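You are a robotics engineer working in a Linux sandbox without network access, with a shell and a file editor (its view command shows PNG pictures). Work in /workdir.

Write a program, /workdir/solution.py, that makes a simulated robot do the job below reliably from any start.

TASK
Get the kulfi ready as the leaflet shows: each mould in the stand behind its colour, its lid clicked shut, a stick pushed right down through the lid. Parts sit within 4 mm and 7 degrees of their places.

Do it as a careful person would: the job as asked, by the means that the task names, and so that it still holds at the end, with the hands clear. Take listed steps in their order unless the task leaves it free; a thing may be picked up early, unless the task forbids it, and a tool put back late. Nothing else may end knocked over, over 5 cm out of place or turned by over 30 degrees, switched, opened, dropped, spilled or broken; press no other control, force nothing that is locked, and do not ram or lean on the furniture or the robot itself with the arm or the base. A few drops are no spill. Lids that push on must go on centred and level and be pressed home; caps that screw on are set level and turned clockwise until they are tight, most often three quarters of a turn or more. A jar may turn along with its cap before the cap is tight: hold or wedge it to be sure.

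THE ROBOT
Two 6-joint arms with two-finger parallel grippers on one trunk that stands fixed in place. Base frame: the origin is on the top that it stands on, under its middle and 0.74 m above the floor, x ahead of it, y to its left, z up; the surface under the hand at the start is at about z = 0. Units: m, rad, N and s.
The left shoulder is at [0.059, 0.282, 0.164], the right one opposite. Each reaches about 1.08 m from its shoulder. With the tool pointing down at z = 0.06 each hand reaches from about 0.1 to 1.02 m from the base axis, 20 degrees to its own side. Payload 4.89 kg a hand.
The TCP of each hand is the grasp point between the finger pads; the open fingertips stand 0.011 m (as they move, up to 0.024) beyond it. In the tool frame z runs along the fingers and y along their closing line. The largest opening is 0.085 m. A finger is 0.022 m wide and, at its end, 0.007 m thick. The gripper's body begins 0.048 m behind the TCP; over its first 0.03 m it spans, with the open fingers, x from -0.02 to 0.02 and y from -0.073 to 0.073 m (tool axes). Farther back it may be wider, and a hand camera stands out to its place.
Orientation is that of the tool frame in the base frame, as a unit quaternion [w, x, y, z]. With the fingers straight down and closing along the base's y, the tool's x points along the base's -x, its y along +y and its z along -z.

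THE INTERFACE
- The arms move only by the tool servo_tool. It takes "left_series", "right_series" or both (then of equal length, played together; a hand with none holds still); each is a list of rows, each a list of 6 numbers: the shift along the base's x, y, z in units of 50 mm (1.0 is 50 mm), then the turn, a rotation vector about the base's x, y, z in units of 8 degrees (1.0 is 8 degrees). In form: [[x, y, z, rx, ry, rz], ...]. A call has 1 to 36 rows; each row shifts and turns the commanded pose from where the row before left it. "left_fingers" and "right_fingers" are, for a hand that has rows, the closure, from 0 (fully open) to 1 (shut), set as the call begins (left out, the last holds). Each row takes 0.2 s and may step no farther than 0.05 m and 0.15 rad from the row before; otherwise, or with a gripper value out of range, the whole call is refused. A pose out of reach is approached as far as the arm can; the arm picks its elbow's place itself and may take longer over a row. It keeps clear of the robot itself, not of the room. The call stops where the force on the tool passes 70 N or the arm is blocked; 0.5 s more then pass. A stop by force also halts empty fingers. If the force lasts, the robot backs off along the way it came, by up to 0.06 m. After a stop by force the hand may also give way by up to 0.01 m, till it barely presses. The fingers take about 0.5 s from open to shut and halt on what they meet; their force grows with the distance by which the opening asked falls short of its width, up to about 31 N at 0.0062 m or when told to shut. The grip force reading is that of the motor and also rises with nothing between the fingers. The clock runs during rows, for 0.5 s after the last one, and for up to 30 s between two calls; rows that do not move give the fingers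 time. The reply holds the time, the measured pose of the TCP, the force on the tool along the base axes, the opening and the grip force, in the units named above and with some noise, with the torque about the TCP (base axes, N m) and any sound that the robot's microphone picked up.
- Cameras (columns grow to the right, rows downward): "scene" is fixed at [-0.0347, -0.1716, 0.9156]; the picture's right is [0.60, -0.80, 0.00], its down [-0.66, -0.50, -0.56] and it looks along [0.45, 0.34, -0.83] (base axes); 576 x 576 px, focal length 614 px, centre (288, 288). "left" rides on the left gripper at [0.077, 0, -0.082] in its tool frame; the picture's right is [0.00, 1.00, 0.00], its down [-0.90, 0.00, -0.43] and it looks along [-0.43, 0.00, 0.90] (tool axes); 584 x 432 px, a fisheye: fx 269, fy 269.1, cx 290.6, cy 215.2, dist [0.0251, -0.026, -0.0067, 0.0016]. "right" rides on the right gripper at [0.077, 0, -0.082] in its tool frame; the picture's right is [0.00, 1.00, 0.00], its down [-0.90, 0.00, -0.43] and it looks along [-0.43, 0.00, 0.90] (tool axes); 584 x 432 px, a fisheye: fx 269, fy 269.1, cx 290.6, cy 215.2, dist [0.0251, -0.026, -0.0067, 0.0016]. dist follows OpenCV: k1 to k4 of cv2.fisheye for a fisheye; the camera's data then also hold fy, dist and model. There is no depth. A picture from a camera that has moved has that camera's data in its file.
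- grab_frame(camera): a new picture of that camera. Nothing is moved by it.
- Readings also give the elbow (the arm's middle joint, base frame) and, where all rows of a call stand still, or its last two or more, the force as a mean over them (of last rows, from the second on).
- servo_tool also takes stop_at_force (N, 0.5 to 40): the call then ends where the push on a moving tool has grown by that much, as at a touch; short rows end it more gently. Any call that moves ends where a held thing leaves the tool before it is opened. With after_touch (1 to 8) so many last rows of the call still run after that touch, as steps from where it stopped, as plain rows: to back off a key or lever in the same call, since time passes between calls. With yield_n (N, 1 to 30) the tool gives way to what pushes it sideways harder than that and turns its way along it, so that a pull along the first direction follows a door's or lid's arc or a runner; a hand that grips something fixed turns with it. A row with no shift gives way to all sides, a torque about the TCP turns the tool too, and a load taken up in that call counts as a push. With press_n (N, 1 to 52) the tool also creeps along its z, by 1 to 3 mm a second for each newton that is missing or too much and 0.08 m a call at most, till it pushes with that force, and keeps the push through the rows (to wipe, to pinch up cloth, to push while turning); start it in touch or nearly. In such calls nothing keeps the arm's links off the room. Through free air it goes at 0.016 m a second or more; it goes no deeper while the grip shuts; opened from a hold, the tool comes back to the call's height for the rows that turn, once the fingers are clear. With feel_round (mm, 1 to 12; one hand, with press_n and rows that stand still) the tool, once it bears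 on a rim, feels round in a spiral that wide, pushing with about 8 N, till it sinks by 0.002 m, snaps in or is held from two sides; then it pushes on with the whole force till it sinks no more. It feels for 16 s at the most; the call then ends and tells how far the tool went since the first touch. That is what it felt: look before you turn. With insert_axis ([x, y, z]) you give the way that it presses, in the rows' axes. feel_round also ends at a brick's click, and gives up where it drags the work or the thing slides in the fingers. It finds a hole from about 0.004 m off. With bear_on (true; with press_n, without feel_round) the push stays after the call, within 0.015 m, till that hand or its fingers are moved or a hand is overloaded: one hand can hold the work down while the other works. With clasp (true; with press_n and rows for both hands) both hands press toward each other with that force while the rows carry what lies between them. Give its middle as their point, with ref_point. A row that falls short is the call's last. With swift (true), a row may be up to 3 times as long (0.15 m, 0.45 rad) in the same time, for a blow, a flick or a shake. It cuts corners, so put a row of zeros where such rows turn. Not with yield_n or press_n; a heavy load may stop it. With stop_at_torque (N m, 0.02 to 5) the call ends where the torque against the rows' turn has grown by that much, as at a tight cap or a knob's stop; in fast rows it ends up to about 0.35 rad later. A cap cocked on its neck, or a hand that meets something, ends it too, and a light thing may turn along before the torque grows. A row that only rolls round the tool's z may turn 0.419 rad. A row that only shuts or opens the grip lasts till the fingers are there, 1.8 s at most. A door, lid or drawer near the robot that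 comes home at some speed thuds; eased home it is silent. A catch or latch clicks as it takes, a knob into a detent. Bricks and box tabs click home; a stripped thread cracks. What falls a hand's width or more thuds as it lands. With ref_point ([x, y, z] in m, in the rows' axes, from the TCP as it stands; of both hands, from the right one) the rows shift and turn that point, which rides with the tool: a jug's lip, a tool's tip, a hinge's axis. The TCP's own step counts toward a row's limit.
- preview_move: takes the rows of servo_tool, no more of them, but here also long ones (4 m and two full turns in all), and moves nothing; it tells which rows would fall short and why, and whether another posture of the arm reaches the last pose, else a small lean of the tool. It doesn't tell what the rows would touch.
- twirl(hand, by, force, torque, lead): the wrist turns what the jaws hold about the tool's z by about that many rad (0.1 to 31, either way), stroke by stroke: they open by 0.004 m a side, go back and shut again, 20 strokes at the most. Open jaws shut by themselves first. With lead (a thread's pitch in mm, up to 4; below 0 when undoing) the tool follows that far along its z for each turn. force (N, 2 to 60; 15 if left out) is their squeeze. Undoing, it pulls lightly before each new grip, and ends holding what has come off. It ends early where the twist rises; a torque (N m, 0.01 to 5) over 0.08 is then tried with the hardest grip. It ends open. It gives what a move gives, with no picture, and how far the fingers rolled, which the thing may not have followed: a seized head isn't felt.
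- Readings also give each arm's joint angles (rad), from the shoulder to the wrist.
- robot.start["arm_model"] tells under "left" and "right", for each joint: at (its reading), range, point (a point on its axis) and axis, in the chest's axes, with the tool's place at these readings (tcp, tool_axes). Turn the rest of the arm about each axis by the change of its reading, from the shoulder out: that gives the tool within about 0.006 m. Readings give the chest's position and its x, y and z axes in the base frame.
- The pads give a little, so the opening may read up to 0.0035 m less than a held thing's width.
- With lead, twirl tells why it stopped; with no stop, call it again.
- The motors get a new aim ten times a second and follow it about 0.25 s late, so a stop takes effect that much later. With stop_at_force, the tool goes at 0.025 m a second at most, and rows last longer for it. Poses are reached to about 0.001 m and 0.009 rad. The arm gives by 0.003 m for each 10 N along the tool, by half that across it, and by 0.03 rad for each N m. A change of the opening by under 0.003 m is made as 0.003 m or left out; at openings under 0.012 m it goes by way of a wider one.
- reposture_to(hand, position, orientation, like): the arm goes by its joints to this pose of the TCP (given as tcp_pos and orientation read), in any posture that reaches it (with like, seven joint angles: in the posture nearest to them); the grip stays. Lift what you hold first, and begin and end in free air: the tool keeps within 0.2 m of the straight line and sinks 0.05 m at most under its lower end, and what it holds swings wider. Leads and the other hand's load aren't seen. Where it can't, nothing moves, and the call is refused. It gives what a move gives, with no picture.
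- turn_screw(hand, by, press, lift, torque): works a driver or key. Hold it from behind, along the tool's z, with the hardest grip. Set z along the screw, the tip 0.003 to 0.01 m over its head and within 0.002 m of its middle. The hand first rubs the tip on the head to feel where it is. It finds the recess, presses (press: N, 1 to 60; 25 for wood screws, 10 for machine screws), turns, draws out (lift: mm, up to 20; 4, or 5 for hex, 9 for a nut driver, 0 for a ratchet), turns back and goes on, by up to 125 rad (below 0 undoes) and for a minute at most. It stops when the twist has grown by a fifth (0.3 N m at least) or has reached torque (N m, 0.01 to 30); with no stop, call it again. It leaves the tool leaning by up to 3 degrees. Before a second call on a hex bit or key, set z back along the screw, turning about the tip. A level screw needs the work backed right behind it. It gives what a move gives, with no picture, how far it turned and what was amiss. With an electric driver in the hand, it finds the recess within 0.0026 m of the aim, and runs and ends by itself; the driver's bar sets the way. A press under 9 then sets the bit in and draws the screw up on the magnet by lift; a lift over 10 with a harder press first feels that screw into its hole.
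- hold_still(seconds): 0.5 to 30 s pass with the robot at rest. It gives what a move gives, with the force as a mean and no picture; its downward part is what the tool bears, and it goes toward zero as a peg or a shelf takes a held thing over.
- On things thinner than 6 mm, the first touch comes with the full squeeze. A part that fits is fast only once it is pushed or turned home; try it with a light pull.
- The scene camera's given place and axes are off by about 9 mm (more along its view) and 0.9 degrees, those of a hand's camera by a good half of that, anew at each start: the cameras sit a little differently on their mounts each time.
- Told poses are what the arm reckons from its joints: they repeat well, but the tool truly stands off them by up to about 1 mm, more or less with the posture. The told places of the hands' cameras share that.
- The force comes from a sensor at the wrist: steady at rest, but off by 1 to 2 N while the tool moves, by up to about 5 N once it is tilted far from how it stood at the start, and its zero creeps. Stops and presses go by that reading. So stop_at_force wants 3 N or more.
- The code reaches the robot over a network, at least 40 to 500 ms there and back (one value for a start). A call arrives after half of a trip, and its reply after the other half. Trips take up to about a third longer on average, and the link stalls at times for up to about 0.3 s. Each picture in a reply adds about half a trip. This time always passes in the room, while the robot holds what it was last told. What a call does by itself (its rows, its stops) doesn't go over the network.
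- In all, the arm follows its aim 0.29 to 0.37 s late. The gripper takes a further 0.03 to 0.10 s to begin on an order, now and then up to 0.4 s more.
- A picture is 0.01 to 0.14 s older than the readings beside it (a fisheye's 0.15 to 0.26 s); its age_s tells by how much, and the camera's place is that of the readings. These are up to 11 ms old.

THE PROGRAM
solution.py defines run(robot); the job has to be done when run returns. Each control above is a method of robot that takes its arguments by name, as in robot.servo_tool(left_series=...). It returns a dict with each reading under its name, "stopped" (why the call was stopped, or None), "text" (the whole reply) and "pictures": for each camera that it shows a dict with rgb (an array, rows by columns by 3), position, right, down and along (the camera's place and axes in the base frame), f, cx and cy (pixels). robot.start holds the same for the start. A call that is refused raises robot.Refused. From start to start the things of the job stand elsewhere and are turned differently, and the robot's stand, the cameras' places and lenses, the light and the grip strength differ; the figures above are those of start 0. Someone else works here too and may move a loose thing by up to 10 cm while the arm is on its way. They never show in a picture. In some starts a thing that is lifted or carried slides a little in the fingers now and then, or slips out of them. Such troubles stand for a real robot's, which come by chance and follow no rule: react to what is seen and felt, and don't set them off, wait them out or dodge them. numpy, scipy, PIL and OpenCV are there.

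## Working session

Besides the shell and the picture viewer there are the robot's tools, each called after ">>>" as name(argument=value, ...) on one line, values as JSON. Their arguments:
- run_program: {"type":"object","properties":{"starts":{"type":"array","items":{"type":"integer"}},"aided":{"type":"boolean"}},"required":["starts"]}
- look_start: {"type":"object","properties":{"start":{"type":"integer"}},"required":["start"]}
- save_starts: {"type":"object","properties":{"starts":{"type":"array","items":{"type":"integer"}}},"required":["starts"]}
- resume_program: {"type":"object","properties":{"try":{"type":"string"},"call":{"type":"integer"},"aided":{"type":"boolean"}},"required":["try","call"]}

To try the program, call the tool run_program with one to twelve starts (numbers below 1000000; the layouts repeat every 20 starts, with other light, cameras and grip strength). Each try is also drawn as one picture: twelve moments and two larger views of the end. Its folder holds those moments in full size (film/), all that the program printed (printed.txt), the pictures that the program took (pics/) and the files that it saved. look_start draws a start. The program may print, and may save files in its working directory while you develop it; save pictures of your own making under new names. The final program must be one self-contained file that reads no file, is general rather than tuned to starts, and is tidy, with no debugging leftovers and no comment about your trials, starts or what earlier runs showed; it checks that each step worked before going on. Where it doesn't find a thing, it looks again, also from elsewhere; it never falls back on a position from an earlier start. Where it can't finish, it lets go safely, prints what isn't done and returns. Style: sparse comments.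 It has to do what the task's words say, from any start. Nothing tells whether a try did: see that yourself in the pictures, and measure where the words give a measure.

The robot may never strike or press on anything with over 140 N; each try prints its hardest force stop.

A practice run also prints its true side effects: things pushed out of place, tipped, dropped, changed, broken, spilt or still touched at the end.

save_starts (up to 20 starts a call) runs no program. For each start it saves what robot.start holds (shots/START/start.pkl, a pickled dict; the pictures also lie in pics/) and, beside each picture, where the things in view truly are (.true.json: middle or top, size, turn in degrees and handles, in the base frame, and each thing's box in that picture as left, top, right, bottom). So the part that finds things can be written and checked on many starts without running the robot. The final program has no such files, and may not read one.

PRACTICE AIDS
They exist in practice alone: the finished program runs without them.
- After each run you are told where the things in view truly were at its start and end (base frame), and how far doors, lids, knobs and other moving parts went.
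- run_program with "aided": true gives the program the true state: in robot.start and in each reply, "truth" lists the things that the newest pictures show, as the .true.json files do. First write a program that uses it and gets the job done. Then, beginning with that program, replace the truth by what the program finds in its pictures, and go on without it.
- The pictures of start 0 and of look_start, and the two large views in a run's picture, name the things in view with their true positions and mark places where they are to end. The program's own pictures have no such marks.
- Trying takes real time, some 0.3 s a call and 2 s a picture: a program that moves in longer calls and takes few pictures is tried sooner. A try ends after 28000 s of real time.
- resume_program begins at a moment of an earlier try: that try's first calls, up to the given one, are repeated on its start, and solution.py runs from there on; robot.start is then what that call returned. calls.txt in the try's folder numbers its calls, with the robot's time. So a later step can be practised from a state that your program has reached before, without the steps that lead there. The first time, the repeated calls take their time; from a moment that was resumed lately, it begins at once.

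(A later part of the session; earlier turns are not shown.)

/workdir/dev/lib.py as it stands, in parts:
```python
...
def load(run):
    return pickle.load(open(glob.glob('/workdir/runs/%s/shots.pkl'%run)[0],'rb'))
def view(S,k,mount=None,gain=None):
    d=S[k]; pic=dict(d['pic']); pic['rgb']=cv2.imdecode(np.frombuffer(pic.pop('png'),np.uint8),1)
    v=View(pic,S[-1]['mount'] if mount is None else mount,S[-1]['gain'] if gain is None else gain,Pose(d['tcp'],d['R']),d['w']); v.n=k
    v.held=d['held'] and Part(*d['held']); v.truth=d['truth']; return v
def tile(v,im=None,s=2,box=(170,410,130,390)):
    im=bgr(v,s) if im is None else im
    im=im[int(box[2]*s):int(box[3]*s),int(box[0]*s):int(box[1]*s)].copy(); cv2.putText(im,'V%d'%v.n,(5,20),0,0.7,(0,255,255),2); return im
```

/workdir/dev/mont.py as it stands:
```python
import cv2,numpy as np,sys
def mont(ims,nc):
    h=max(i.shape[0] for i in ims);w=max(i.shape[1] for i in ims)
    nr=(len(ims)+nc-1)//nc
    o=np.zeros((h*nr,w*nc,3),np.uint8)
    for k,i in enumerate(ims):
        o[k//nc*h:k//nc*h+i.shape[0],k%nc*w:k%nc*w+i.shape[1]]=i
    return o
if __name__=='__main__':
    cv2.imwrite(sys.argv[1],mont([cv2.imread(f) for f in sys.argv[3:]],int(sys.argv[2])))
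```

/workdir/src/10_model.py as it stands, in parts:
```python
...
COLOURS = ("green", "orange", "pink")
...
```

View /workdir/dev/m1.png

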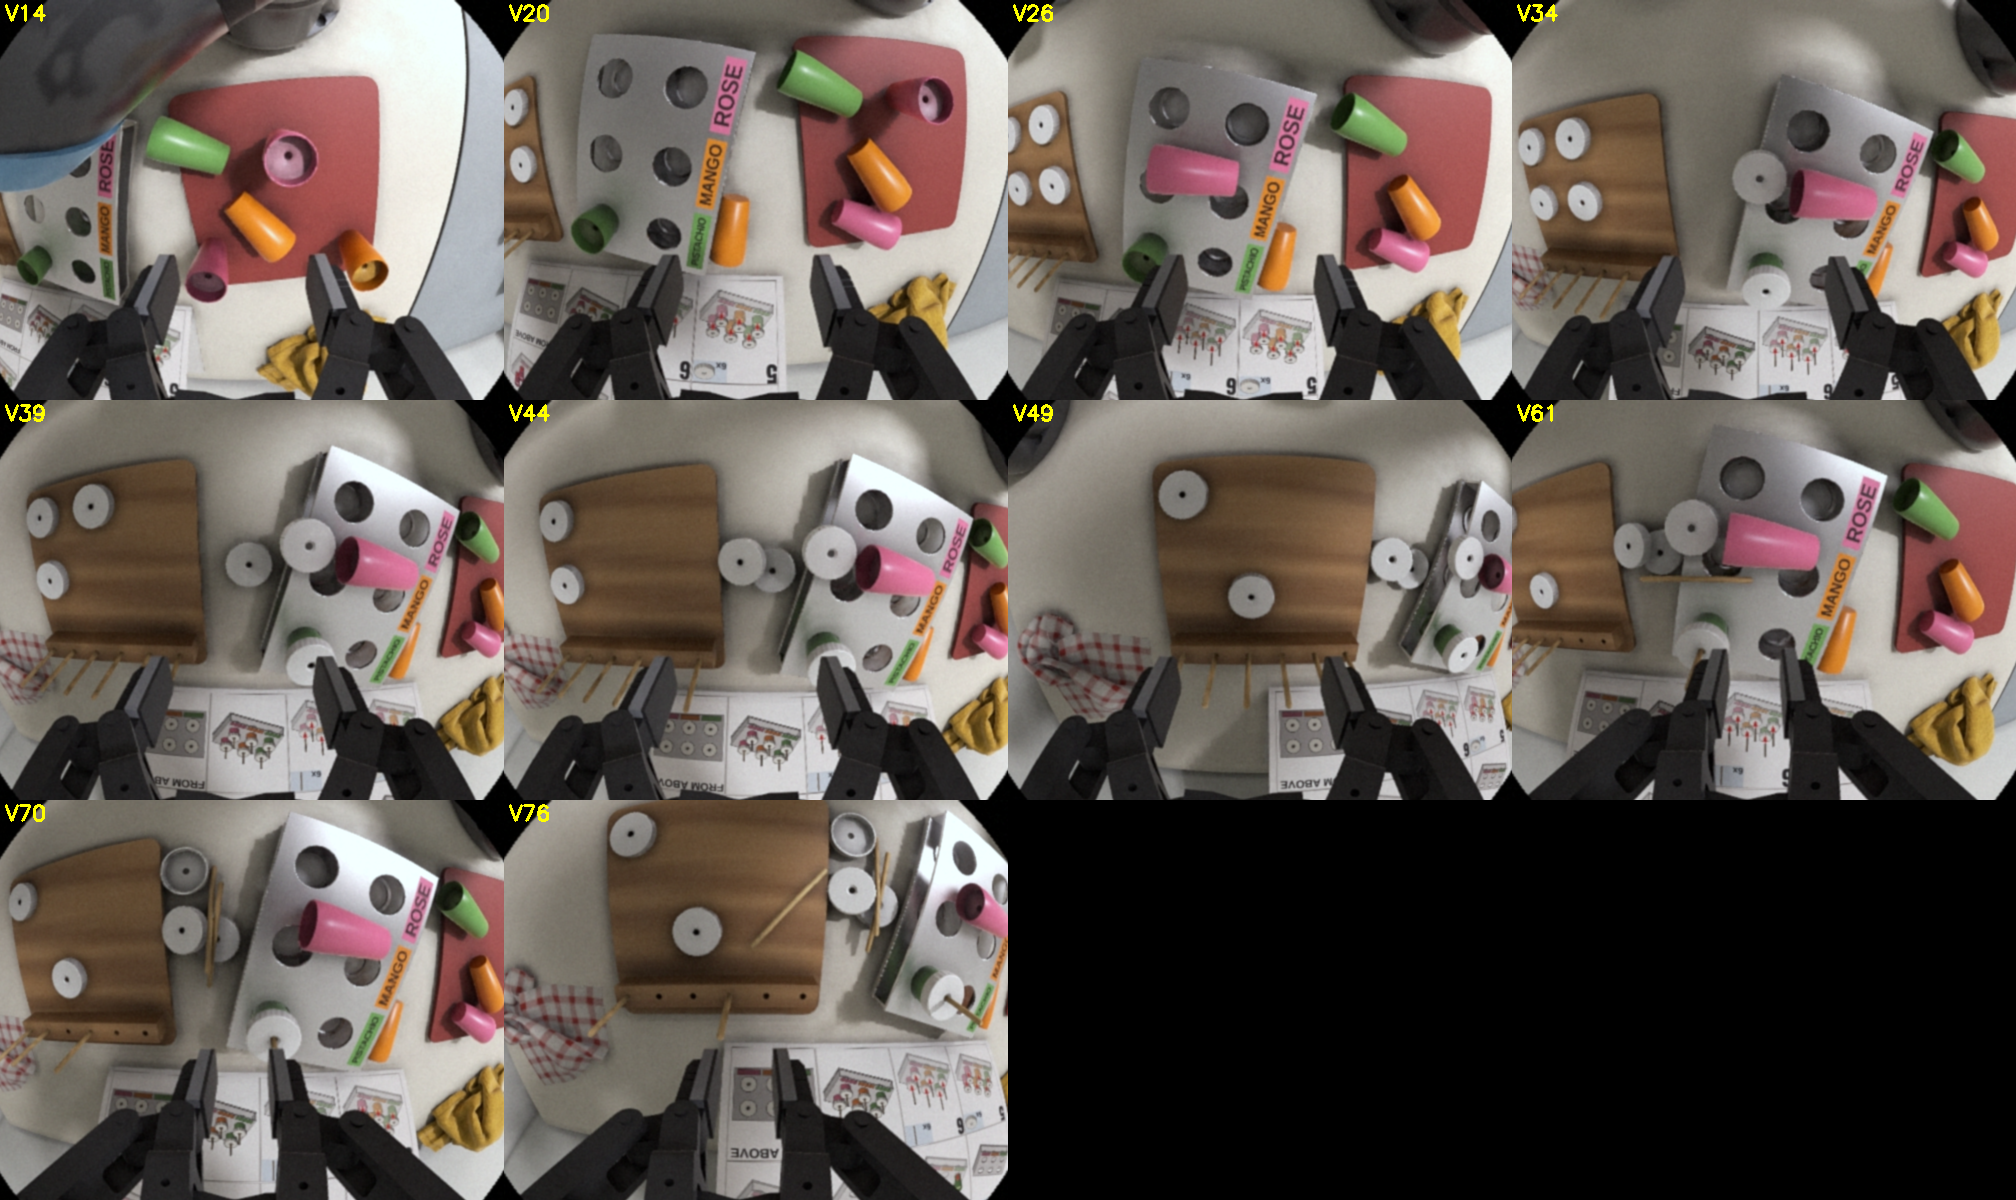

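>>> run_program(starts=[40,43,41,52], aided=true)

```text
start 40: the program ran to its end; ended at 509 s after 341 calls; force stops 0; side effects: none; picture: runs/013_start40/film.png
truly, at the start (base frame, m): kulfi stand middle [0.317, 0.206, 0.022], turned -100.0 degrees; green mould middle [0.398, 0.467, 0.046], turned -89.0 degrees; bamboo stick middle [0.427, 0.029, 0.064], turned -90.0 degrees; green mould middle [0.287, 0.541, 0.046], turned -89.0 degrees; bamboo stick middle [0.427, -0.007, 0.064], turned -90.0 degrees; orange mould middle [0.289, 0.389, 0.046], turned -89.0 degrees; bamboo stick middle [0.427, -0.043, 0.064], turned -90.0 degrees; orange mould middle [0.397, 0.543, 0.046], turned -89.0 degrees; bamboo stick middle [0.427, -0.079, 0.064], turned -90.0 degrees; pink mould middle [0.288, 0.465, 0.046], turned -89.0 degrees; bamboo stick middle [0.427, -0.115, 0.064], turned -90.0 degrees; pink mould middle [0.41, 0.388, 0.046], turned 38.0 degrees; bamboo stick middle [0.427, -0.151, 0.064], turned -90.0 degrees; mould lid middle [0.259, 0.019, 0.016], turned 90.0 degrees; mould lid middle [0.259, -0.061, 0.016], turned 90.0 degrees; mould lid middle [0.259, -0.141, 0.016], turned 90.0 degrees
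truly, at the end (base frame, m): kulfi stand middle [0.317, 0.206, 0.022], turned -100.0 degrees; green mould middle [0.351, 0.567, 0.027], turned 19.0 degrees; bamboo stick middle [0.464, 0.128, 0.003], turned 23.0 degrees; green mould middle [0.4, 0.791, 0.019], turned 136.0 degrees; bamboo stick middle [0.361, 0.199, 0.083], turned -150.0 degrees; orange mould middle [0.36, 0.199, 0.045], turned -89.0 degrees; bamboo stick middle [0.441, -0.073, 0.041], turned 113.0 degrees; orange mould middle [0.29, 0.212, 0.045], turned -87.0 degrees; bamboo stick middle [0.394, 0.147, 0.003], turned -10.0 degrees; pink mould middle [0.302, 0.416, 0.028], turned 15.0 degrees; bamboo stick middle [0.499, -0.159, 0.008], turned -115.0 degrees; pink mould middle [0.364, 0.34, 0.021], turned -97.0 degrees; bamboo stick middle [0.428, -0.151, 0.064], turned -90.0 degrees; mould lid middle [0.36, 0.199, 0.079], turned 90.0 degrees; mould lid middle [0.214, -0.053, 0.013], turned 66.0 degrees; mould lid middle [0.26, -0.142, 0.016], turned 90.0 degrees
0 ('green', 0) the green isn't where it was
0 ('pink', 1) the pink isn't where it was
1 ('green', 1) the arm fell short

start 43: the program crashed; ended at 133 s after 337 calls; force stops 0; side effects: none; picture: runs/013_start43/film.png
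truly, at the start (base frame, m): kulfi stand middle [0.223, 0.162, 0.022], turned -93.0 degrees; green mould middle [0.312, 0.435, 0.046], turned -89.0 degrees; bamboo stick middle [0.327, -0.021, 0.064], turned -90.0 degrees; green mould middle [0.201, 0.51, 0.046], turned -89.0 degrees; bamboo stick middle [0.327, -0.057, 0.064], turned -90.0 degrees; orange mould middle [0.203, 0.358, 0.046], turned -89.0 degrees; bamboo stick middle [0.327, -0.093, 0.064], turned -90.0 degrees; orange mould middle [0.311, 0.511, 0.046], turned -89.0 degrees; bamboo stick middle [0.327, -0.129, 0.064], turned -90.0 degrees; pink mould middle [0.202, 0.434, 0.046], turned -89.0 degrees; bamboo stick middle [0.327, -0.165, 0.064], turned -90.0 degrees; pink mould middle [0.313, 0.359, 0.046], turned -89.0 degrees; bamboo stick middle [0.327, -0.201, 0.064], turned -90.0 degrees; mould lid middle [0.159, -0.031, 0.016], turned 90.0 degrees; mould lid middle [0.159, -0.111, 0.016], turned 90.0 degrees; mould lid middle [0.159, -0.191, 0.016], turned 90.0 degrees
truly, at the end (base frame, m): kulfi stand middle [0.223, 0.162, 0.022], turned -93.0 degrees; green mould middle [0.272, 0.235, 0.045], turned -89.0 degrees; bamboo stick middle [0.327, -0.021, 0.064], turned -90.0 degrees; green mould middle [0.196, 0.514, 0.046], turned -91.0 degrees; orange mould middle [0.203, 0.358, 0.046], turned -89.0 degrees; orange mould middle [0.311, 0.511, 0.046], turned -89.0 degrees; pink mould middle [0.202, 0.434, 0.046], turned -89.0 degrees; pink mould middle [0.313, 0.359, 0.046], turned -89.0 degrees; mould lid middle [0.159, -0.031, 0.016], turned 90.0 degrees; mould lid middle [0.159, -0.111, 0.016], turned 90.0 degrees; mould lid middle [0.159, -0.191, 0.016], turned 90.0 degrees; mould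 lid middle [0.239, -0.031, 0.016], turned 90.0 degrees; mould lid middle [0.239, -0.111, 0.016], turned 90.0 degrees; mould lid middle [0.239, -0.191, 0.016], turned 90.0 degrees; red chopping board middle [0.257, 0.434, 0.005], turned -89.0 degrees; yellow t-shirt middle [0.53, 0.529, 0.032], its own corners (two of the hem, then the upper outer ends) [[0.451, 0.525, 0.001], [0.523, 0.533, 0.001], [0.579, 0.431, 0.001], [0.475, 0.606, 0.001]], the middle of its top edge [0.614, 0.506, 0.005], 21% lying open
0 ('green', 1) the arm fell short
Traceback (most recent call last):
  File "solution.py", line 1319, in run
    try: _run0(_Spy(robot))
         ~~~~~^^^^^^^^^^^^^
  File "solution.py", line 1224, in run
    job.work()
    ~~~~~~~~^^
  File "<string>", line 25, in _work
  File "solution.py", line 1305, in w
    return fn(self, *a, **k)
  File "solution.py", line 1252, in w
    try: r = fn(*a, **k)
             ~~^^^^^^^^^
  File "solution.py", line 1014, in pick
    pose = grasp_pose(part, grasp)
  File "solution.py", line 771, in grasp_pose
    closing = unit(grasp.closing - part.axis * (grasp.closing @ part.axis))
                   ^^^^^^^^^^^^^
AttributeError: 'NoneType' object has no attribute 'closing'

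start 41: the program ran to its end; ended at 561 s after 430 calls; force stops 0; side effects: none; picture: runs/013_start41/film.png
truly, at the start (base frame, m): kulfi stand middle [0.345, 0.206, 0.022], turned -92.0 degrees; green mould middle [0.399, 0.485, 0.046], turned -82.0 degrees; bamboo stick middle [0.427, 0.029, 0.064], turned -90.0 degrees; green mould middle [0.279, 0.543, 0.046], turned -82.0 degrees; bamboo stick middle [0.427, -0.007, 0.064], turned -90.0 degrees; orange mould middle [0.302, 0.393, 0.046], turned -82.0 degrees; bamboo stick middle [0.427, -0.043, 0.064], turned -90.0 degrees; orange mould middle [0.388, 0.56, 0.046], turned -82.0 degrees; bamboo stick middle [0.427, -0.079, 0.064], turned -90.0 degrees; pink mould middle [0.29, 0.468, 0.046], turned -82.0 degrees; bamboo stick middle [0.427, -0.115, 0.064], turned -90.0 degrees; pink mould middle [0.41, 0.409, 0.046], turned -82.0 degrees; bamboo stick middle [0.427, -0.151, 0.064], turned -90.0 degrees; mould lid middle [0.259, 0.019, 0.016], turned 90.0 degrees; mould lid middle [0.259, -0.061, 0.016], turned 90.0 degrees; mould lid middle [0.259, -0.141, 0.016], turned 90.0 degrees
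truly, at the end (base frame, m): kulfi stand middle [0.345, 0.206, 0.022], turned -93.0 degrees; green mould middle [0.392, 0.279, 0.045], turned -65.0 degrees; bamboo stick middle [0.391, 0.279, 0.083], turned -150.0 degrees; green mould middle [0.288, 0.541, 0.046], turned -77.0 degrees; bamboo stick middle [0.38, -0.036, 0.028], turned -57.0 degrees; orange mould middle [0.389, 0.203, 0.045], turned -81.0 degrees; bamboo stick middle [0.427, -0.043, 0.064], turned -90.0 degrees; orange mould middle [0.317, 0.207, 0.045], turned -81.0 degrees; bamboo stick middle [0.357, -0.125, 0.012], turned -28.0 degrees; pink mould middle [0.299, 0.306, 0.063], turned -89.0 degrees; bamboo stick middle [0.383, 0.008, 0.03], turned 141.0 degrees; pink mould middle [0.464, 0.391, 0.027], turned -45.0 degrees; bamboo stick middle [0.372, -0.077, 0.018], turned 49.0 degrees; mould lid middle [0.231, 0.016, 0.016], turned 80.0 degrees; mould lid middle [0.317, 0.207, 0.079], turned 90.0 degrees; mould lid middle [0.314, 0.061, 0.014], turned -81.0 degrees
2 ('orange', 0) the stick isn't where it was

start 52: the program ran to its end; ended at 757 s after 602 calls; force stops 0; side effects: none; picture: runs/013_start52/film.png
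truly, at the start (base frame, m): kulfi stand middle [0.257, 0.201, 0.022], turned -92.0 degrees; green mould middle [0.346, 0.468, 0.046], turned -83.0 degrees; bamboo stick middle [0.377, 0.029, 0.064], turned -90.0 degrees; green mould middle [0.228, 0.53, 0.046], turned -83.0 degrees; bamboo stick middle [0.377, -0.007, 0.064], turned -90.0 degrees; orange mould middle [0.246, 0.379, 0.046], turned -83.0 degrees; bamboo stick middle [0.377, -0.043, 0.064], turned -90.0 degrees; orange mould middle [0.337, 0.543, 0.046], turned -83.0 degrees; bamboo stick middle [0.377, -0.079, 0.064], turned -90.0 degrees; pink mould middle [0.237, 0.455, 0.046], turned -83.0 degrees; bamboo stick middle [0.377, -0.115, 0.064], turned -90.0 degrees; pink mould middle [0.355, 0.392, 0.046], turned -83.0 degrees; bamboo stick middle [0.377, -0.151, 0.064], turned -90.0 degrees; mould lid middle [0.209, 0.019, 0.016], turned 90.0 degrees; mould lid middle [0.209, -0.061, 0.016], turned 90.0 degrees; mould lid middle [0.209, -0.141, 0.016], turned 90.0 degrees
truly, at the end (base frame, m): kulfi stand middle [0.257, 0.201, 0.022], turned -92.0 degrees; green mould middle [0.305, 0.275, 0.045], turned -82.0 degrees; bamboo stick middle [0.305, 0.275, 0.083], turned -30.0 degrees; green mould middle [0.306, 0.483, 0.028], turned -116.0 degrees; bamboo stick middle [0.343, -0.062, 0.012], turned 162.0 degrees; orange mould middle [0.3, 0.205, 0.075], turned -69.0 degrees; bamboo stick middle [0.253, 0.209, 0.153], turned -130.0 degrees; orange mould middle [0.228, 0.203, 0.046], turned -80.0 degrees; bamboo stick middle [0.364, 0.076, 0.003], turned -69.0 degrees; pink mould middle [0.204, 0.52, 0.028], turned -70.0 degrees; bamboo stick middle [0.377, -0.116, 0.064], turned -90.0 degrees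; pink mould middle [0.265, 0.199, 0.062], turned -25.0 degrees; bamboo stick middle [0.352, -0.191, 0.008], turned 56.0 degrees; mould lid middle [0.204, 0.092, 0.051], turned 107.0 degrees; mould lid middle [0.227, 0.203, 0.079], turned 92.0 degrees; mould lid middle [0.203, -0.178, 0.015], turned 104.0 degrees
0 ('green', 1) the green isn't where it was
2 ('orange', 0) the stick doesn't find the hole
2 ('pink', 0) the stick isn't where it was
```

```bash
cd /workdir; grep -n -B8 -A4 "fell short" runs/013_start43/log.txt | head -40 | cut -c1-420; echo; grep -c preview runs/013_start43/log.txt; grep preview runs/013_start43/log.txt | cut -c1-170 | sed 's/[0-9.]\+/N/g' | sort | uniq -c | sort -rn | head; echo;  grep -n -B5 -A2 "fell short" runs/013_start40/log.txt | head -20 | cut -c1-420
```

```text
275
     34       preview row N, N (row N: the arm would meet the robot's body; short by N m and N rad; another posture of the arm reaches the last pose)
     20       preview row N, N, N, N, N, N, N, N, N, N, N, N, N, N (row N: the arm would meet the robot's body; short by N m and N rad; no clear posture reaches 
     14       preview row N, N, N, N, N, N, N, N, N, N, N, N, N, N, N, N (row N: the arm would meet the robot's body; short by N m and N rad; another posture o
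     14       preview row N, N, N, N, N, N, N, N (row N: the arm would meet the robot's body; short by N m and N rad; another posture of the arm reaches the last
     12       preview row N, N, N, N, N, N, N, N, N (row N: the arm would meet the robot's body; short by N m and N rad; another posture of the arm reaches the 
     10       preview row N, N, N, N, N, N, N, N, N, N, N, N, N, N, N, N (row N: the arm would meet the robot's body; short by N m and N rad; no clear posture 
     10       preview row N, N, N, N, N, N, N, N, N, N, N, N, N, N (row N: the arm would meet the robot's body; short by N m and N rad; another posture of the ar
     10       preview row N, N, N, N, N, N, N, N, N (row N: the arm would meet the robot's body; short by N m and N rad; no clear posture reaches the last pose 
     10       preview row N, N, N, N, N, N (row N: the arm would meet the robot's body; short by N m and N rad; another posture of the arm reaches the last pose)
     10       preview row N, N, N, N (row N: the arm would meet the robot's body; short by N m and N rad; another posture of the arm reaches the last pose)
```

```bash
cd /workdir; grep -v preview runs/013_start43/log.txt | sed -n '28,75p' | cut -c1-330; echo; grep -n "!! " runs/013_start40/log.txt; grep -n "text" runs/013_start40/log.txt | cut -c1-400
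```

```text
>> plan_grasp [green[(311.4 432.9 83.0) tilt0.0 s0.62]] call 23
    plan_grasp  -> G[[0. 1. 0.] 0 0.062] 
      #26 t46 rows20  -> (346.6 432.4 123.1) w62.4 g0 F[-0.5, -0.1, 0.8]  
    LOOK V7 P[(346.6 432.4 123.1) lean-0,-0 tw0] held None green mould [0.312, 0.435, 0.046] t0 z[0.009, 0.083] | pink mould [0.313, 0.359, 0.046] t0 z[0.009, 0.083]
    fit [[V7], green[(311.4 432.9 83.0) tilt0.0 s0.62]] -> green[(312.4 435.7 83.0) tilt0.0 s0.72] 
      #29 t48 rows5  -> (312.4 435.4 115.3) w62.4 g0 F[0.6, 0.3, 0.4]  
      #30 t51 rows9 {'stop_at_force': 5} -> (312.9 435.4 79.2) w62.4 g0 F[0.3, 0.0, 0.4]  
    LOOK V8 P[(312.9 435.4 79.2) lean-0,-0 tw0] held None green mould [0.312, 0.435, 0.046] t0 z[0.009, 0.083] | orange mould [0.311, 0.511, 0.046] t0 z[0.009, 0.083]
    fit [[V7, V8], green[(312.4 435.7 83.0) tilt0.0 s0.72]] -> green[(312.4 435.7 83.0) tilt0.0 s0.64] 
      #32 t53 rows2  -> (313.0 435.4 79.5) w42.0 g31 F[-0.2, -0.6, 3.3]  
>> seat_mould [[green, 0]] call 32
>> plan_placing [(271.4 234.6 82.0), [green, 0], 0.06, 0] call 32
    plan_placing  -> P[(272.0 234.6 78.5) lean-0,-0 tw-0] 
      #35 t57 rows14  -> (272.2 234.4 138.5) w42.0 g31 F[-0.4, 0.0, -0.3]  
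    LOOK V9 P[(272.2 234.4 138.5) lean-0,-0 tw0] held green[(0.6 0.0 -3.5) tilt0.2 s0.64] green mould [0.271, 0.234, 0.105] t0 z[0.068, 0.142] | kulfi stand [0.223, 0.162, 0.022] t0 z[0.0, 0.044]
>> check_hold [V9] call 36
    fit [[V9], green[(271.6 234.4 142.0) tilt0.1 s0.64]] -> green[(272.0 234.4 141.3) tilt0.2 s0.65] 
    check_hold  -> green[(271.6 234.4 142.0) tilt0.1 s0.64] 
    fit_stand [V9, Stand[222.4 162.1 266.9 s0.74]] -> Stand[222.9 162.7 266.9 s0.70] 
      #38 t59 rows5  -> (273.0 235.7 124.6) w42.0 g31 F[-0.1, -0.3, -0.3]  
      #39 t62 rows12 {'stop_at_force': 5} -> (273.5 235.4 78.5) w41.5 g32 F[-0.6, -0.4, 0.7] stopped in row 12 (left hand): the force on the tool changed by as muc 
>> release [0.045] call 39
      #40 t64 rows2  -> (273.5 235.3 78.5) w55.9 g0 F[0.2, 0.0, 0.5]  
      #41 t66 rows5  -> (273.0 235.2 123.2) w55.9 g0 F[0.4, -0.1, 0.1]  
      #43 t68 rows5  -> (308.0 235.1 133.4) w55.9 g0 F[0.1, -0.4, 0.2]  
    LOOK V10 P[(308.0 235.1 133.4) lean-0,-0 tw0] held None green mould [0.272, 0.235, 0.045] t0 z[0.008, 0.082] | pink mould [0.313, 0.359, 0.046] t0 z[0.009, 0.083]
    fit [[V10], green[(271.9 235.1 82.0) tilt0.0 s0.00]] -> green[(272.1 235.1 82.0) tilt0.0 s0.73] 
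>> pick [green[(200.2 508.8 83.0) tilt0.0 s0.65]] call 44
>> plan_grasp [green[(200.2 508.8 83.0) tilt0.0 s0.65]] call 44
    plan_grasp  -> G[[0.71 0.71 0.  ] 1719 0.062] 
      #48 t72 rows15  -> (208.6 500.1 123.2) w61.9 g0 F[0.4, -0.2, 1.2]  
    LOOK V11 P[(208.6 500.1 123.2) lean21,21 tw-45] held None green mould [0.201, 0.51, 0.046] t0 z[0.009, 0.083] | pink mould [0.202, 0.434, 0.046] t0 z[0.009, 0.083]
    fit [[V11], green[(200.2 508.8 83.0) tilt0.0 s0.65]] -> green[(202.4 509.4 83.0) tilt0.0 s0.80] 
      #51 t75 rows5  -> (202.8 508.9 115.3) w61.9 g0 F[0.7, 0.3, 1.3]  
      #52 t77 rows9 {'stop_at_force': 5} -> (202.5 508.9 79.1) w61.9 g0 F[0.8, 0.2, 1.8]  
    LOOK V12 P[(202.5 508.9 79.1) lean21,21 tw-45] held None green mould [0.201, 0.51, 0.046] t0 z[0.009, 0.083] | pink mould [0.202, 0.434, 0.046] t0 z[0.009, 0.083]
    fit [[V11, V12], green[(202.4 509.4 83.0) tilt0.0 s0.80]] -> green[(202.5 509.1 81.1) tilt0.0 s0.79] 
      #54 t79 rows2 {'stop_at_force': 5} -> (202.6 509.1 77.3) w61.9 g0 F[1.0, 0.2, 1.4]  
      #55 t80 rows2  -> (202.5 508.9 77.5) w40.3 g31 F[0.8, -0.1, 1.4]  
      #56 t82 rows6  -> (192.8 513.5 151.6) w40.3 g32 F[1.0, 0.0, 0.4]  
      #57 t84 rows4  -> (192.9 513.4 156.5) w60.7 g0 F[1.0, 0.1, 0.6]  
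      text clock: 83.8 left_tcp_pos: [0.1929, 0.5134, 0.1565] left_orientation: [-0.2, 0.369, 0.903, 0.094] left_contact_force: [1.0, 0.1, 0.6] left_wrist_torque: [-0.03, 0.1, 0.01] left_grip_width: 0.0607 left_grip_force: 0.1 left_joint angles: [-0.798, -0.906, 0.0, 2.615, 1.737, 2.016, -1.58] left_elbow: [-0
>> recover [] call 57
      #58 t85 rows2  -> (192.9 513.4 156.5) w74.9 g0 F[1.0, 0.0, 0.5]  
      #59 t86 rows4  -> (192.8 513.3 161.5) w74.9 g0 F[1.1, 0.2, 0.6]  
      text clock: 86.1 left_tcp_pos: [0.1928, 0.5133, 0.1615] left_orientation: [-0.2, 0.369, 0.903, 0.094] left_contact_force: [1.1, 0.2, 0.6] left_wrist_torque: [-0.06, 0.11, 0.02] left_grip_width: 0.0749 left_grip_force: 0.0 left_joint angles: [-0.798, -0.909, 0.0, 2.602, 1.719, 2.016, -1.58] left_elbow: [-
>> pick [orange[(203.7 357.9 83.0) tilt0.0 s0.77]] call 59
>> plan_grasp [orange[(203.7 357.9 83.0) tilt0.0 s0.77]] call 59

33:!! pick the green isn't where it was
143:!! pick the pink isn't where it was
159:      text clock: 192.1 left_tcp_pos: [0.3408, 0.1057, 0.1308] left_orientation: [0.249, 0.002, 0.923, -0.293] left_contact_force: [-0.2, -1.9, -1.1] left_wrist_torque: [0.09, -0.17, 0.17] left_grip_width: 0.0479 left_grip_force: 38.0 left_joint angles: [0.257, -0.106, 0.0, 2.775, 3.358, 1.15, 0.405] left_elbo
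```

```bash
cd /workdir; python3 - <<'E'
import pickle
d=pickle.load(open('shots/3/start.pkl','rb')) if __import__('os').path.exists('shots/3/start.pkl') else None
import glob; print(glob.glob('shots/*')[:30])
for side in ('left',):
    m=d['arm_model'][side]; print(m)
print({k:v for k,v in d.items() if k not in ('pictures','arm_model','text','truth')})
E
sed -n 156,160p runs/013_start40/log.txt | cut -c1-900; grep -v preview runs/013_start43/log.txt | sed -n '73p' | cut -c300-1000;  grep preview runs/013_start43/log.txt | sed -n '1,12p' | cut -c1-200
```

```text
['shots/3', 'shots/8', 'shots/5', 'shots/17', 'shots/9', 'shots/2', 'shots/11', 'shots/13', 'shots/6', 'shots/14', 'shots/19', 'shots/7', 'shots/0', 'shots/10', 'shots/18', 'shots/15', 'shots/12', 'shots/16', 'shots/4', 'shots/1']
{'at': [0.12252, -0.04573, 0.0, 1.6715, 1.6263, 1.57045, 0.12235], 'range': [[-2.96706, 2.96706], [-1.65806, 1.95477], [0.0, 0.0], [0.03491, 2.86234], [-1.15192, 4.76475], [-2.96706, 2.96706], [-3.05433, 3.05433]], 'point': [[0.06, 0.42, 0.0], [0.0431, 0.283, 0.0], [0.0431, 0.283, 0.0], [0.0398, 0.4154, 0.4246], [0.4283, 0.3676, 0.4031], [0.4128, 0.2415, 0.4031], [0.5121, 0.2293, 0.3031]], 'axis': [[0.0, 0.0, -1.0], [0.1223, 0.9925, 0.0], [0.0, 0.0, 0.0], [0.1223, 0.9925, 0.0], [-0.1223, -0.9925, 0.0], [0.9925, -0.1223, 0.0005], [-0.0005, 0.0003, 1.0]], 'slides': [False, False, False, False, False, False, False], 'tcp': [0.5121, 0.2292, 0.1611], 'tool_axes': [[-1.0, 0.0003, -0.0005], [0.0003, 1.0, -0.0003], [0.0005, -0.0003, -1.0]]}
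{'stopped': None, 'clock': 0.0, 'left_tcp_pos': [0.5121, 0.2291, 0.3249], 'left_orientation': [0.0, 0.0, 1.0, 0.0], 'left_contact_force': [0.0, 0.0, 0.0], 'left_wrist_torque': [0.0, 0.0, 0.0], 'left_grip_width': 0.0853, 'left_grip_force': 0.1, 'left_joint angles': [0.122, -0.045, 0.0, 1.672, 1.627, 1.571, 0.122], 'left_elbow': [0.04, 0.415, 0.5891], 'right_tcp_pos': [0.4987, -0.2567, 0.2727], 'right_orientation': [0.0, 0.0, 1.0, 0.0], 'right_contact_force': [0.0, 0.0, 0.0], 'right_wrist_torque': [0.0, 0.0, 0.0], 'right_grip_width': 0.0853, 'right_grip_force': 0.0, 'right_joint angles': [0.066, -0.086, 0.0, 1.843, 1.758, 1.571, 0.065], 'right_elbow': [0.023, -0.4149, 0.587], 'chest position': [-0.0001, -0.0, 0.164], 'chest axes': [[1.0, 0.0, 0.0], [0.0, 1.0, 0.0], [0.0, 0.0, 1.0]], 'head pan, tilt': [0.365, 1.108]}
    fit [[V27, V28], lid[(338.8 20.1 22.0) tilt0.0 s0.78]] -> lid[(338.6 20.1 22.5) tilt0.0 s0.73] 
      #126 t189 rows2  -> (338.9 20.1 32.4) w47.9 g38 F[-0.3, -0.3, 2.0]  
      #127 t192 rows15  -> (340.8 105.7 130.8) w47.9 g38 F[-0.2, -1.9, -1.1]  
      text clock: 192.1 left_tcp_pos: [0.3408, 0.1057, 0.1308] left_orientation: [0.249, 0.002, 0.923, -0.293] left_contact_force: [-0.2, -1.9, -1.1] left_wrist_torque: [0.09, -0.17, 0.17] left_grip_width: 0.0479 left_grip_force: 38.0 left_joint angles: [0.257, -0.106, 0.0, 2.775, 3.358, 1.15, 0.405] left_elbo
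>> recover [] call 127
ft_elbow: [-
      preview row 5, 6, 7, 8, 9, 10, 11, 12 (row 5: the arm would meet the robot's body; short by 0.049 m and 0.07 rad; no clear posture reaches the last pose from 
      preview row 1, 2, 8, 9, 10, 11, 12 (row 1: the arm would meet the robot's body; short by 0.043 m and 0.0 rad; no clear posture reaches the last pose from here
      preview row 1, 2, 10, 11, 12, 13, 14 (row 1: the arm would meet the robot's body; short by 0.043 m and 0.0 rad; no clear posture reaches the last pose from he
      preview row 1, 2, 8, 9, 10, 11, 12 (row 1: the arm would meet the robot's body; short by 0.043 m and 0.0 rad; no clear posture reaches the last pose from here
      preview row 1, 2, 10, 11, 12, 13, 14 (row 1: the arm would meet the robot's body; short by 0.043 m and 0.0 rad; no clear posture reaches the last pose from he
      preview row 1, 2, 8, 9, 10, 11, 12 (row 1: the arm would meet the robot's body; short by 0.043 m and 0.0 rad; no clear posture reaches the last pose from here
      preview row 1, 2, 9, 10, 11, 12 (row 1: the arm would meet the robot's body; short by 0.043 m and 0.0 rad; no clear posture reaches the last pose from here; i
      preview row 1, 2, 8, 9, 10, 11, 12 (row 1: the arm would meet the robot's body; short by 0.043 m and 0.0 rad; no clear posture reaches the last pose from here
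      preview row 1, 2, 3, 8, 9, 10, 11, 12, 13, 14 (row 1: the arm would meet the robot's body; short by 0.043 m and 0.0 rad; no clear posture reaches the last pos
      preview row 1, 2, 7, 8, 9, 10, 11, 12 (row 1: the arm would meet the robot's body; short by 0.043 m and 0.0 rad; no clear posture reaches the last pose from h
      preview row 1, 2, 3, 9, 10, 11, 12, 13, 14, 15, 16 (row 1: the arm would meet the robot's body; short by 0.043 m and 0.0 rad; no clear posture reaches the las
      preview row 1, 2, 3, 7, 8, 9, 10, 11, 12 (row 1: the arm would meet the robot's body; short by 0.043 m and 0.0 rad; no clear posture reaches the last pose fro
```

```bash
cd /workdir; python3 - <<'E'
import sys; sys.path.insert(0,'dev')
from lib import *
for r in ('012_start48','013_start40','013_start41','013_start52'):
    S=load(r); M=pickle.load(open('runs/%s/marks.pkl'%r,'rb'))
    print(r,[(m[0],m[2],[len(S[k]['truth'] or []) for k in m[2]]) for m in M])
for t in S[M[-1][2][0]]['truth'][:5]: print(t)
ims=[]
for r in ('013_start40','013_start41','013_start52'):
    S=load(r); M=pickle.load(open('runs/%s/marks.pkl'%r,'rb'))
    ks=[m for m in M if m[0] in COLOURS][-1:]+[m for m in M if m[0]=='lid'][-1:]+[m for m in M if m[0]=='stick'][-2:]
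    ims+=[tile(view(S,m[2][1]),s=1,box=(40,544,0,380)) for m in ks]
cv2.imwrite('dev/m1.png',mont(ims,4))
E
```

```text
012_start48 [('green', [13, 14, 15], [16, 16, 16]), ('orange', [19, 20, 21], [16, 16, 16]), ('pink', [25, 26, 27], [16, 16, 16]), ('lid', [33, 34, 35], [16, 16, 16]), ('lid', [38, 39, 40], [16, 16, 16]), ('lid', [43, 44, 45], [16, 16, 16]), ('lid', [48, 49, 50], [16, 16, 16]), ('stick', [60, 61, 62], [16, 16, 16]), ('stick', [69, 70, 71], [0, 0, 0]), ('stick', [75, 76, 77], [0, 0, 0])]
013_start40 [('green', [10, 11, 12], [16, 16, 16]), ('pink', [23, 24, 25], [16, 16, 16]), ('lid', [37, 38, 39], [16, 16, 16]), ('lid', [42, 43, 44], [16, 16, 16]), ('stick', [48, 49, 50], [16, 16, 16]), ('stick', [60, 61, 62], [16, 16, 16]), ('stick', [66, 67, 68], [16, 16, 16]), ('stick', [72, 73, 74], [16, 16, 16])]
013_start41 [('green', [13, 14, 15], [16, 16, 16]), ('pink', [26, 27, 28], [16, 16, 16]), ('pink', [31, 32, 33], [16, 16, 16]), ('lid', [39, 40, 41], [16, 16, 16]), ('lid', [50, 51, 52], [16, 16, 16]), ('lid', [55, 56, 57], [16, 16, 16]), ('stick', [67, 68, 69], [16, 16, 16]), ('stick', [76, 77, 78], [16, 16, 16]), ('stick', [82, 83, 84], [16, 16, 16]), ('stick', [88, 89, 90], [16, 16, 16])]
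013_start52 [('pink', [22, 23, 24], [16, 16, 16]), ('pink', [27, 28, 29], [16, 16, 16]), ('lid', [35, 36, 37], [16, 16, 16]), ('lid', [46, 47, 48], [16, 16, 16]), ('lid', [51, 52, 53], [16, 16, 16]), ('stick', [63, 64, 65], [16, 16, 16]), ('stick', [79, 80, 81], [16, 16, 16]), ('stick', [88, 89, 90], [16, 16, 16])]
{'name': 'kulfi stand', 'centre': [0.257, 0.201, 0.022], 'size': [0.236, 0.16, 0.044], 'yaw': -92.0, 'tilt': 0, 'foot_top_z': [0.0, 0.044]}
{'name': 'green mould', 'centre': [0.305, 0.275, 0.045], 'size': [0.042, 0.042, 0.074], 'yaw': -82.0, 'tilt': 0, 'foot_top_z': [0.008, 0.082]}
{'name': 'bamboo stick', 'centre': [0.305, 0.275, 0.083], 'size': [0.005, 0.005, 0.11], 'yaw': -30.0, 'tilt': 0, 'foot_top_z': [0.028, 0.138]}
{'name': 'green mould', 'centre': [0.306, 0.483, 0.028], 'size': [0.042, 0.042, 0.074], 'yaw': -116.0, 'tilt': 84, 'foot_top_z': [-0.006, 0.061]}
{'name': 'bamboo stick', 'centre': [0.343, -0.062, 0.012], 'size': [0.005, 0.005, 0.11], 'yaw': 162.0, 'tilt': 90, 'foot_top_z': [0.008, 0.015]}
```

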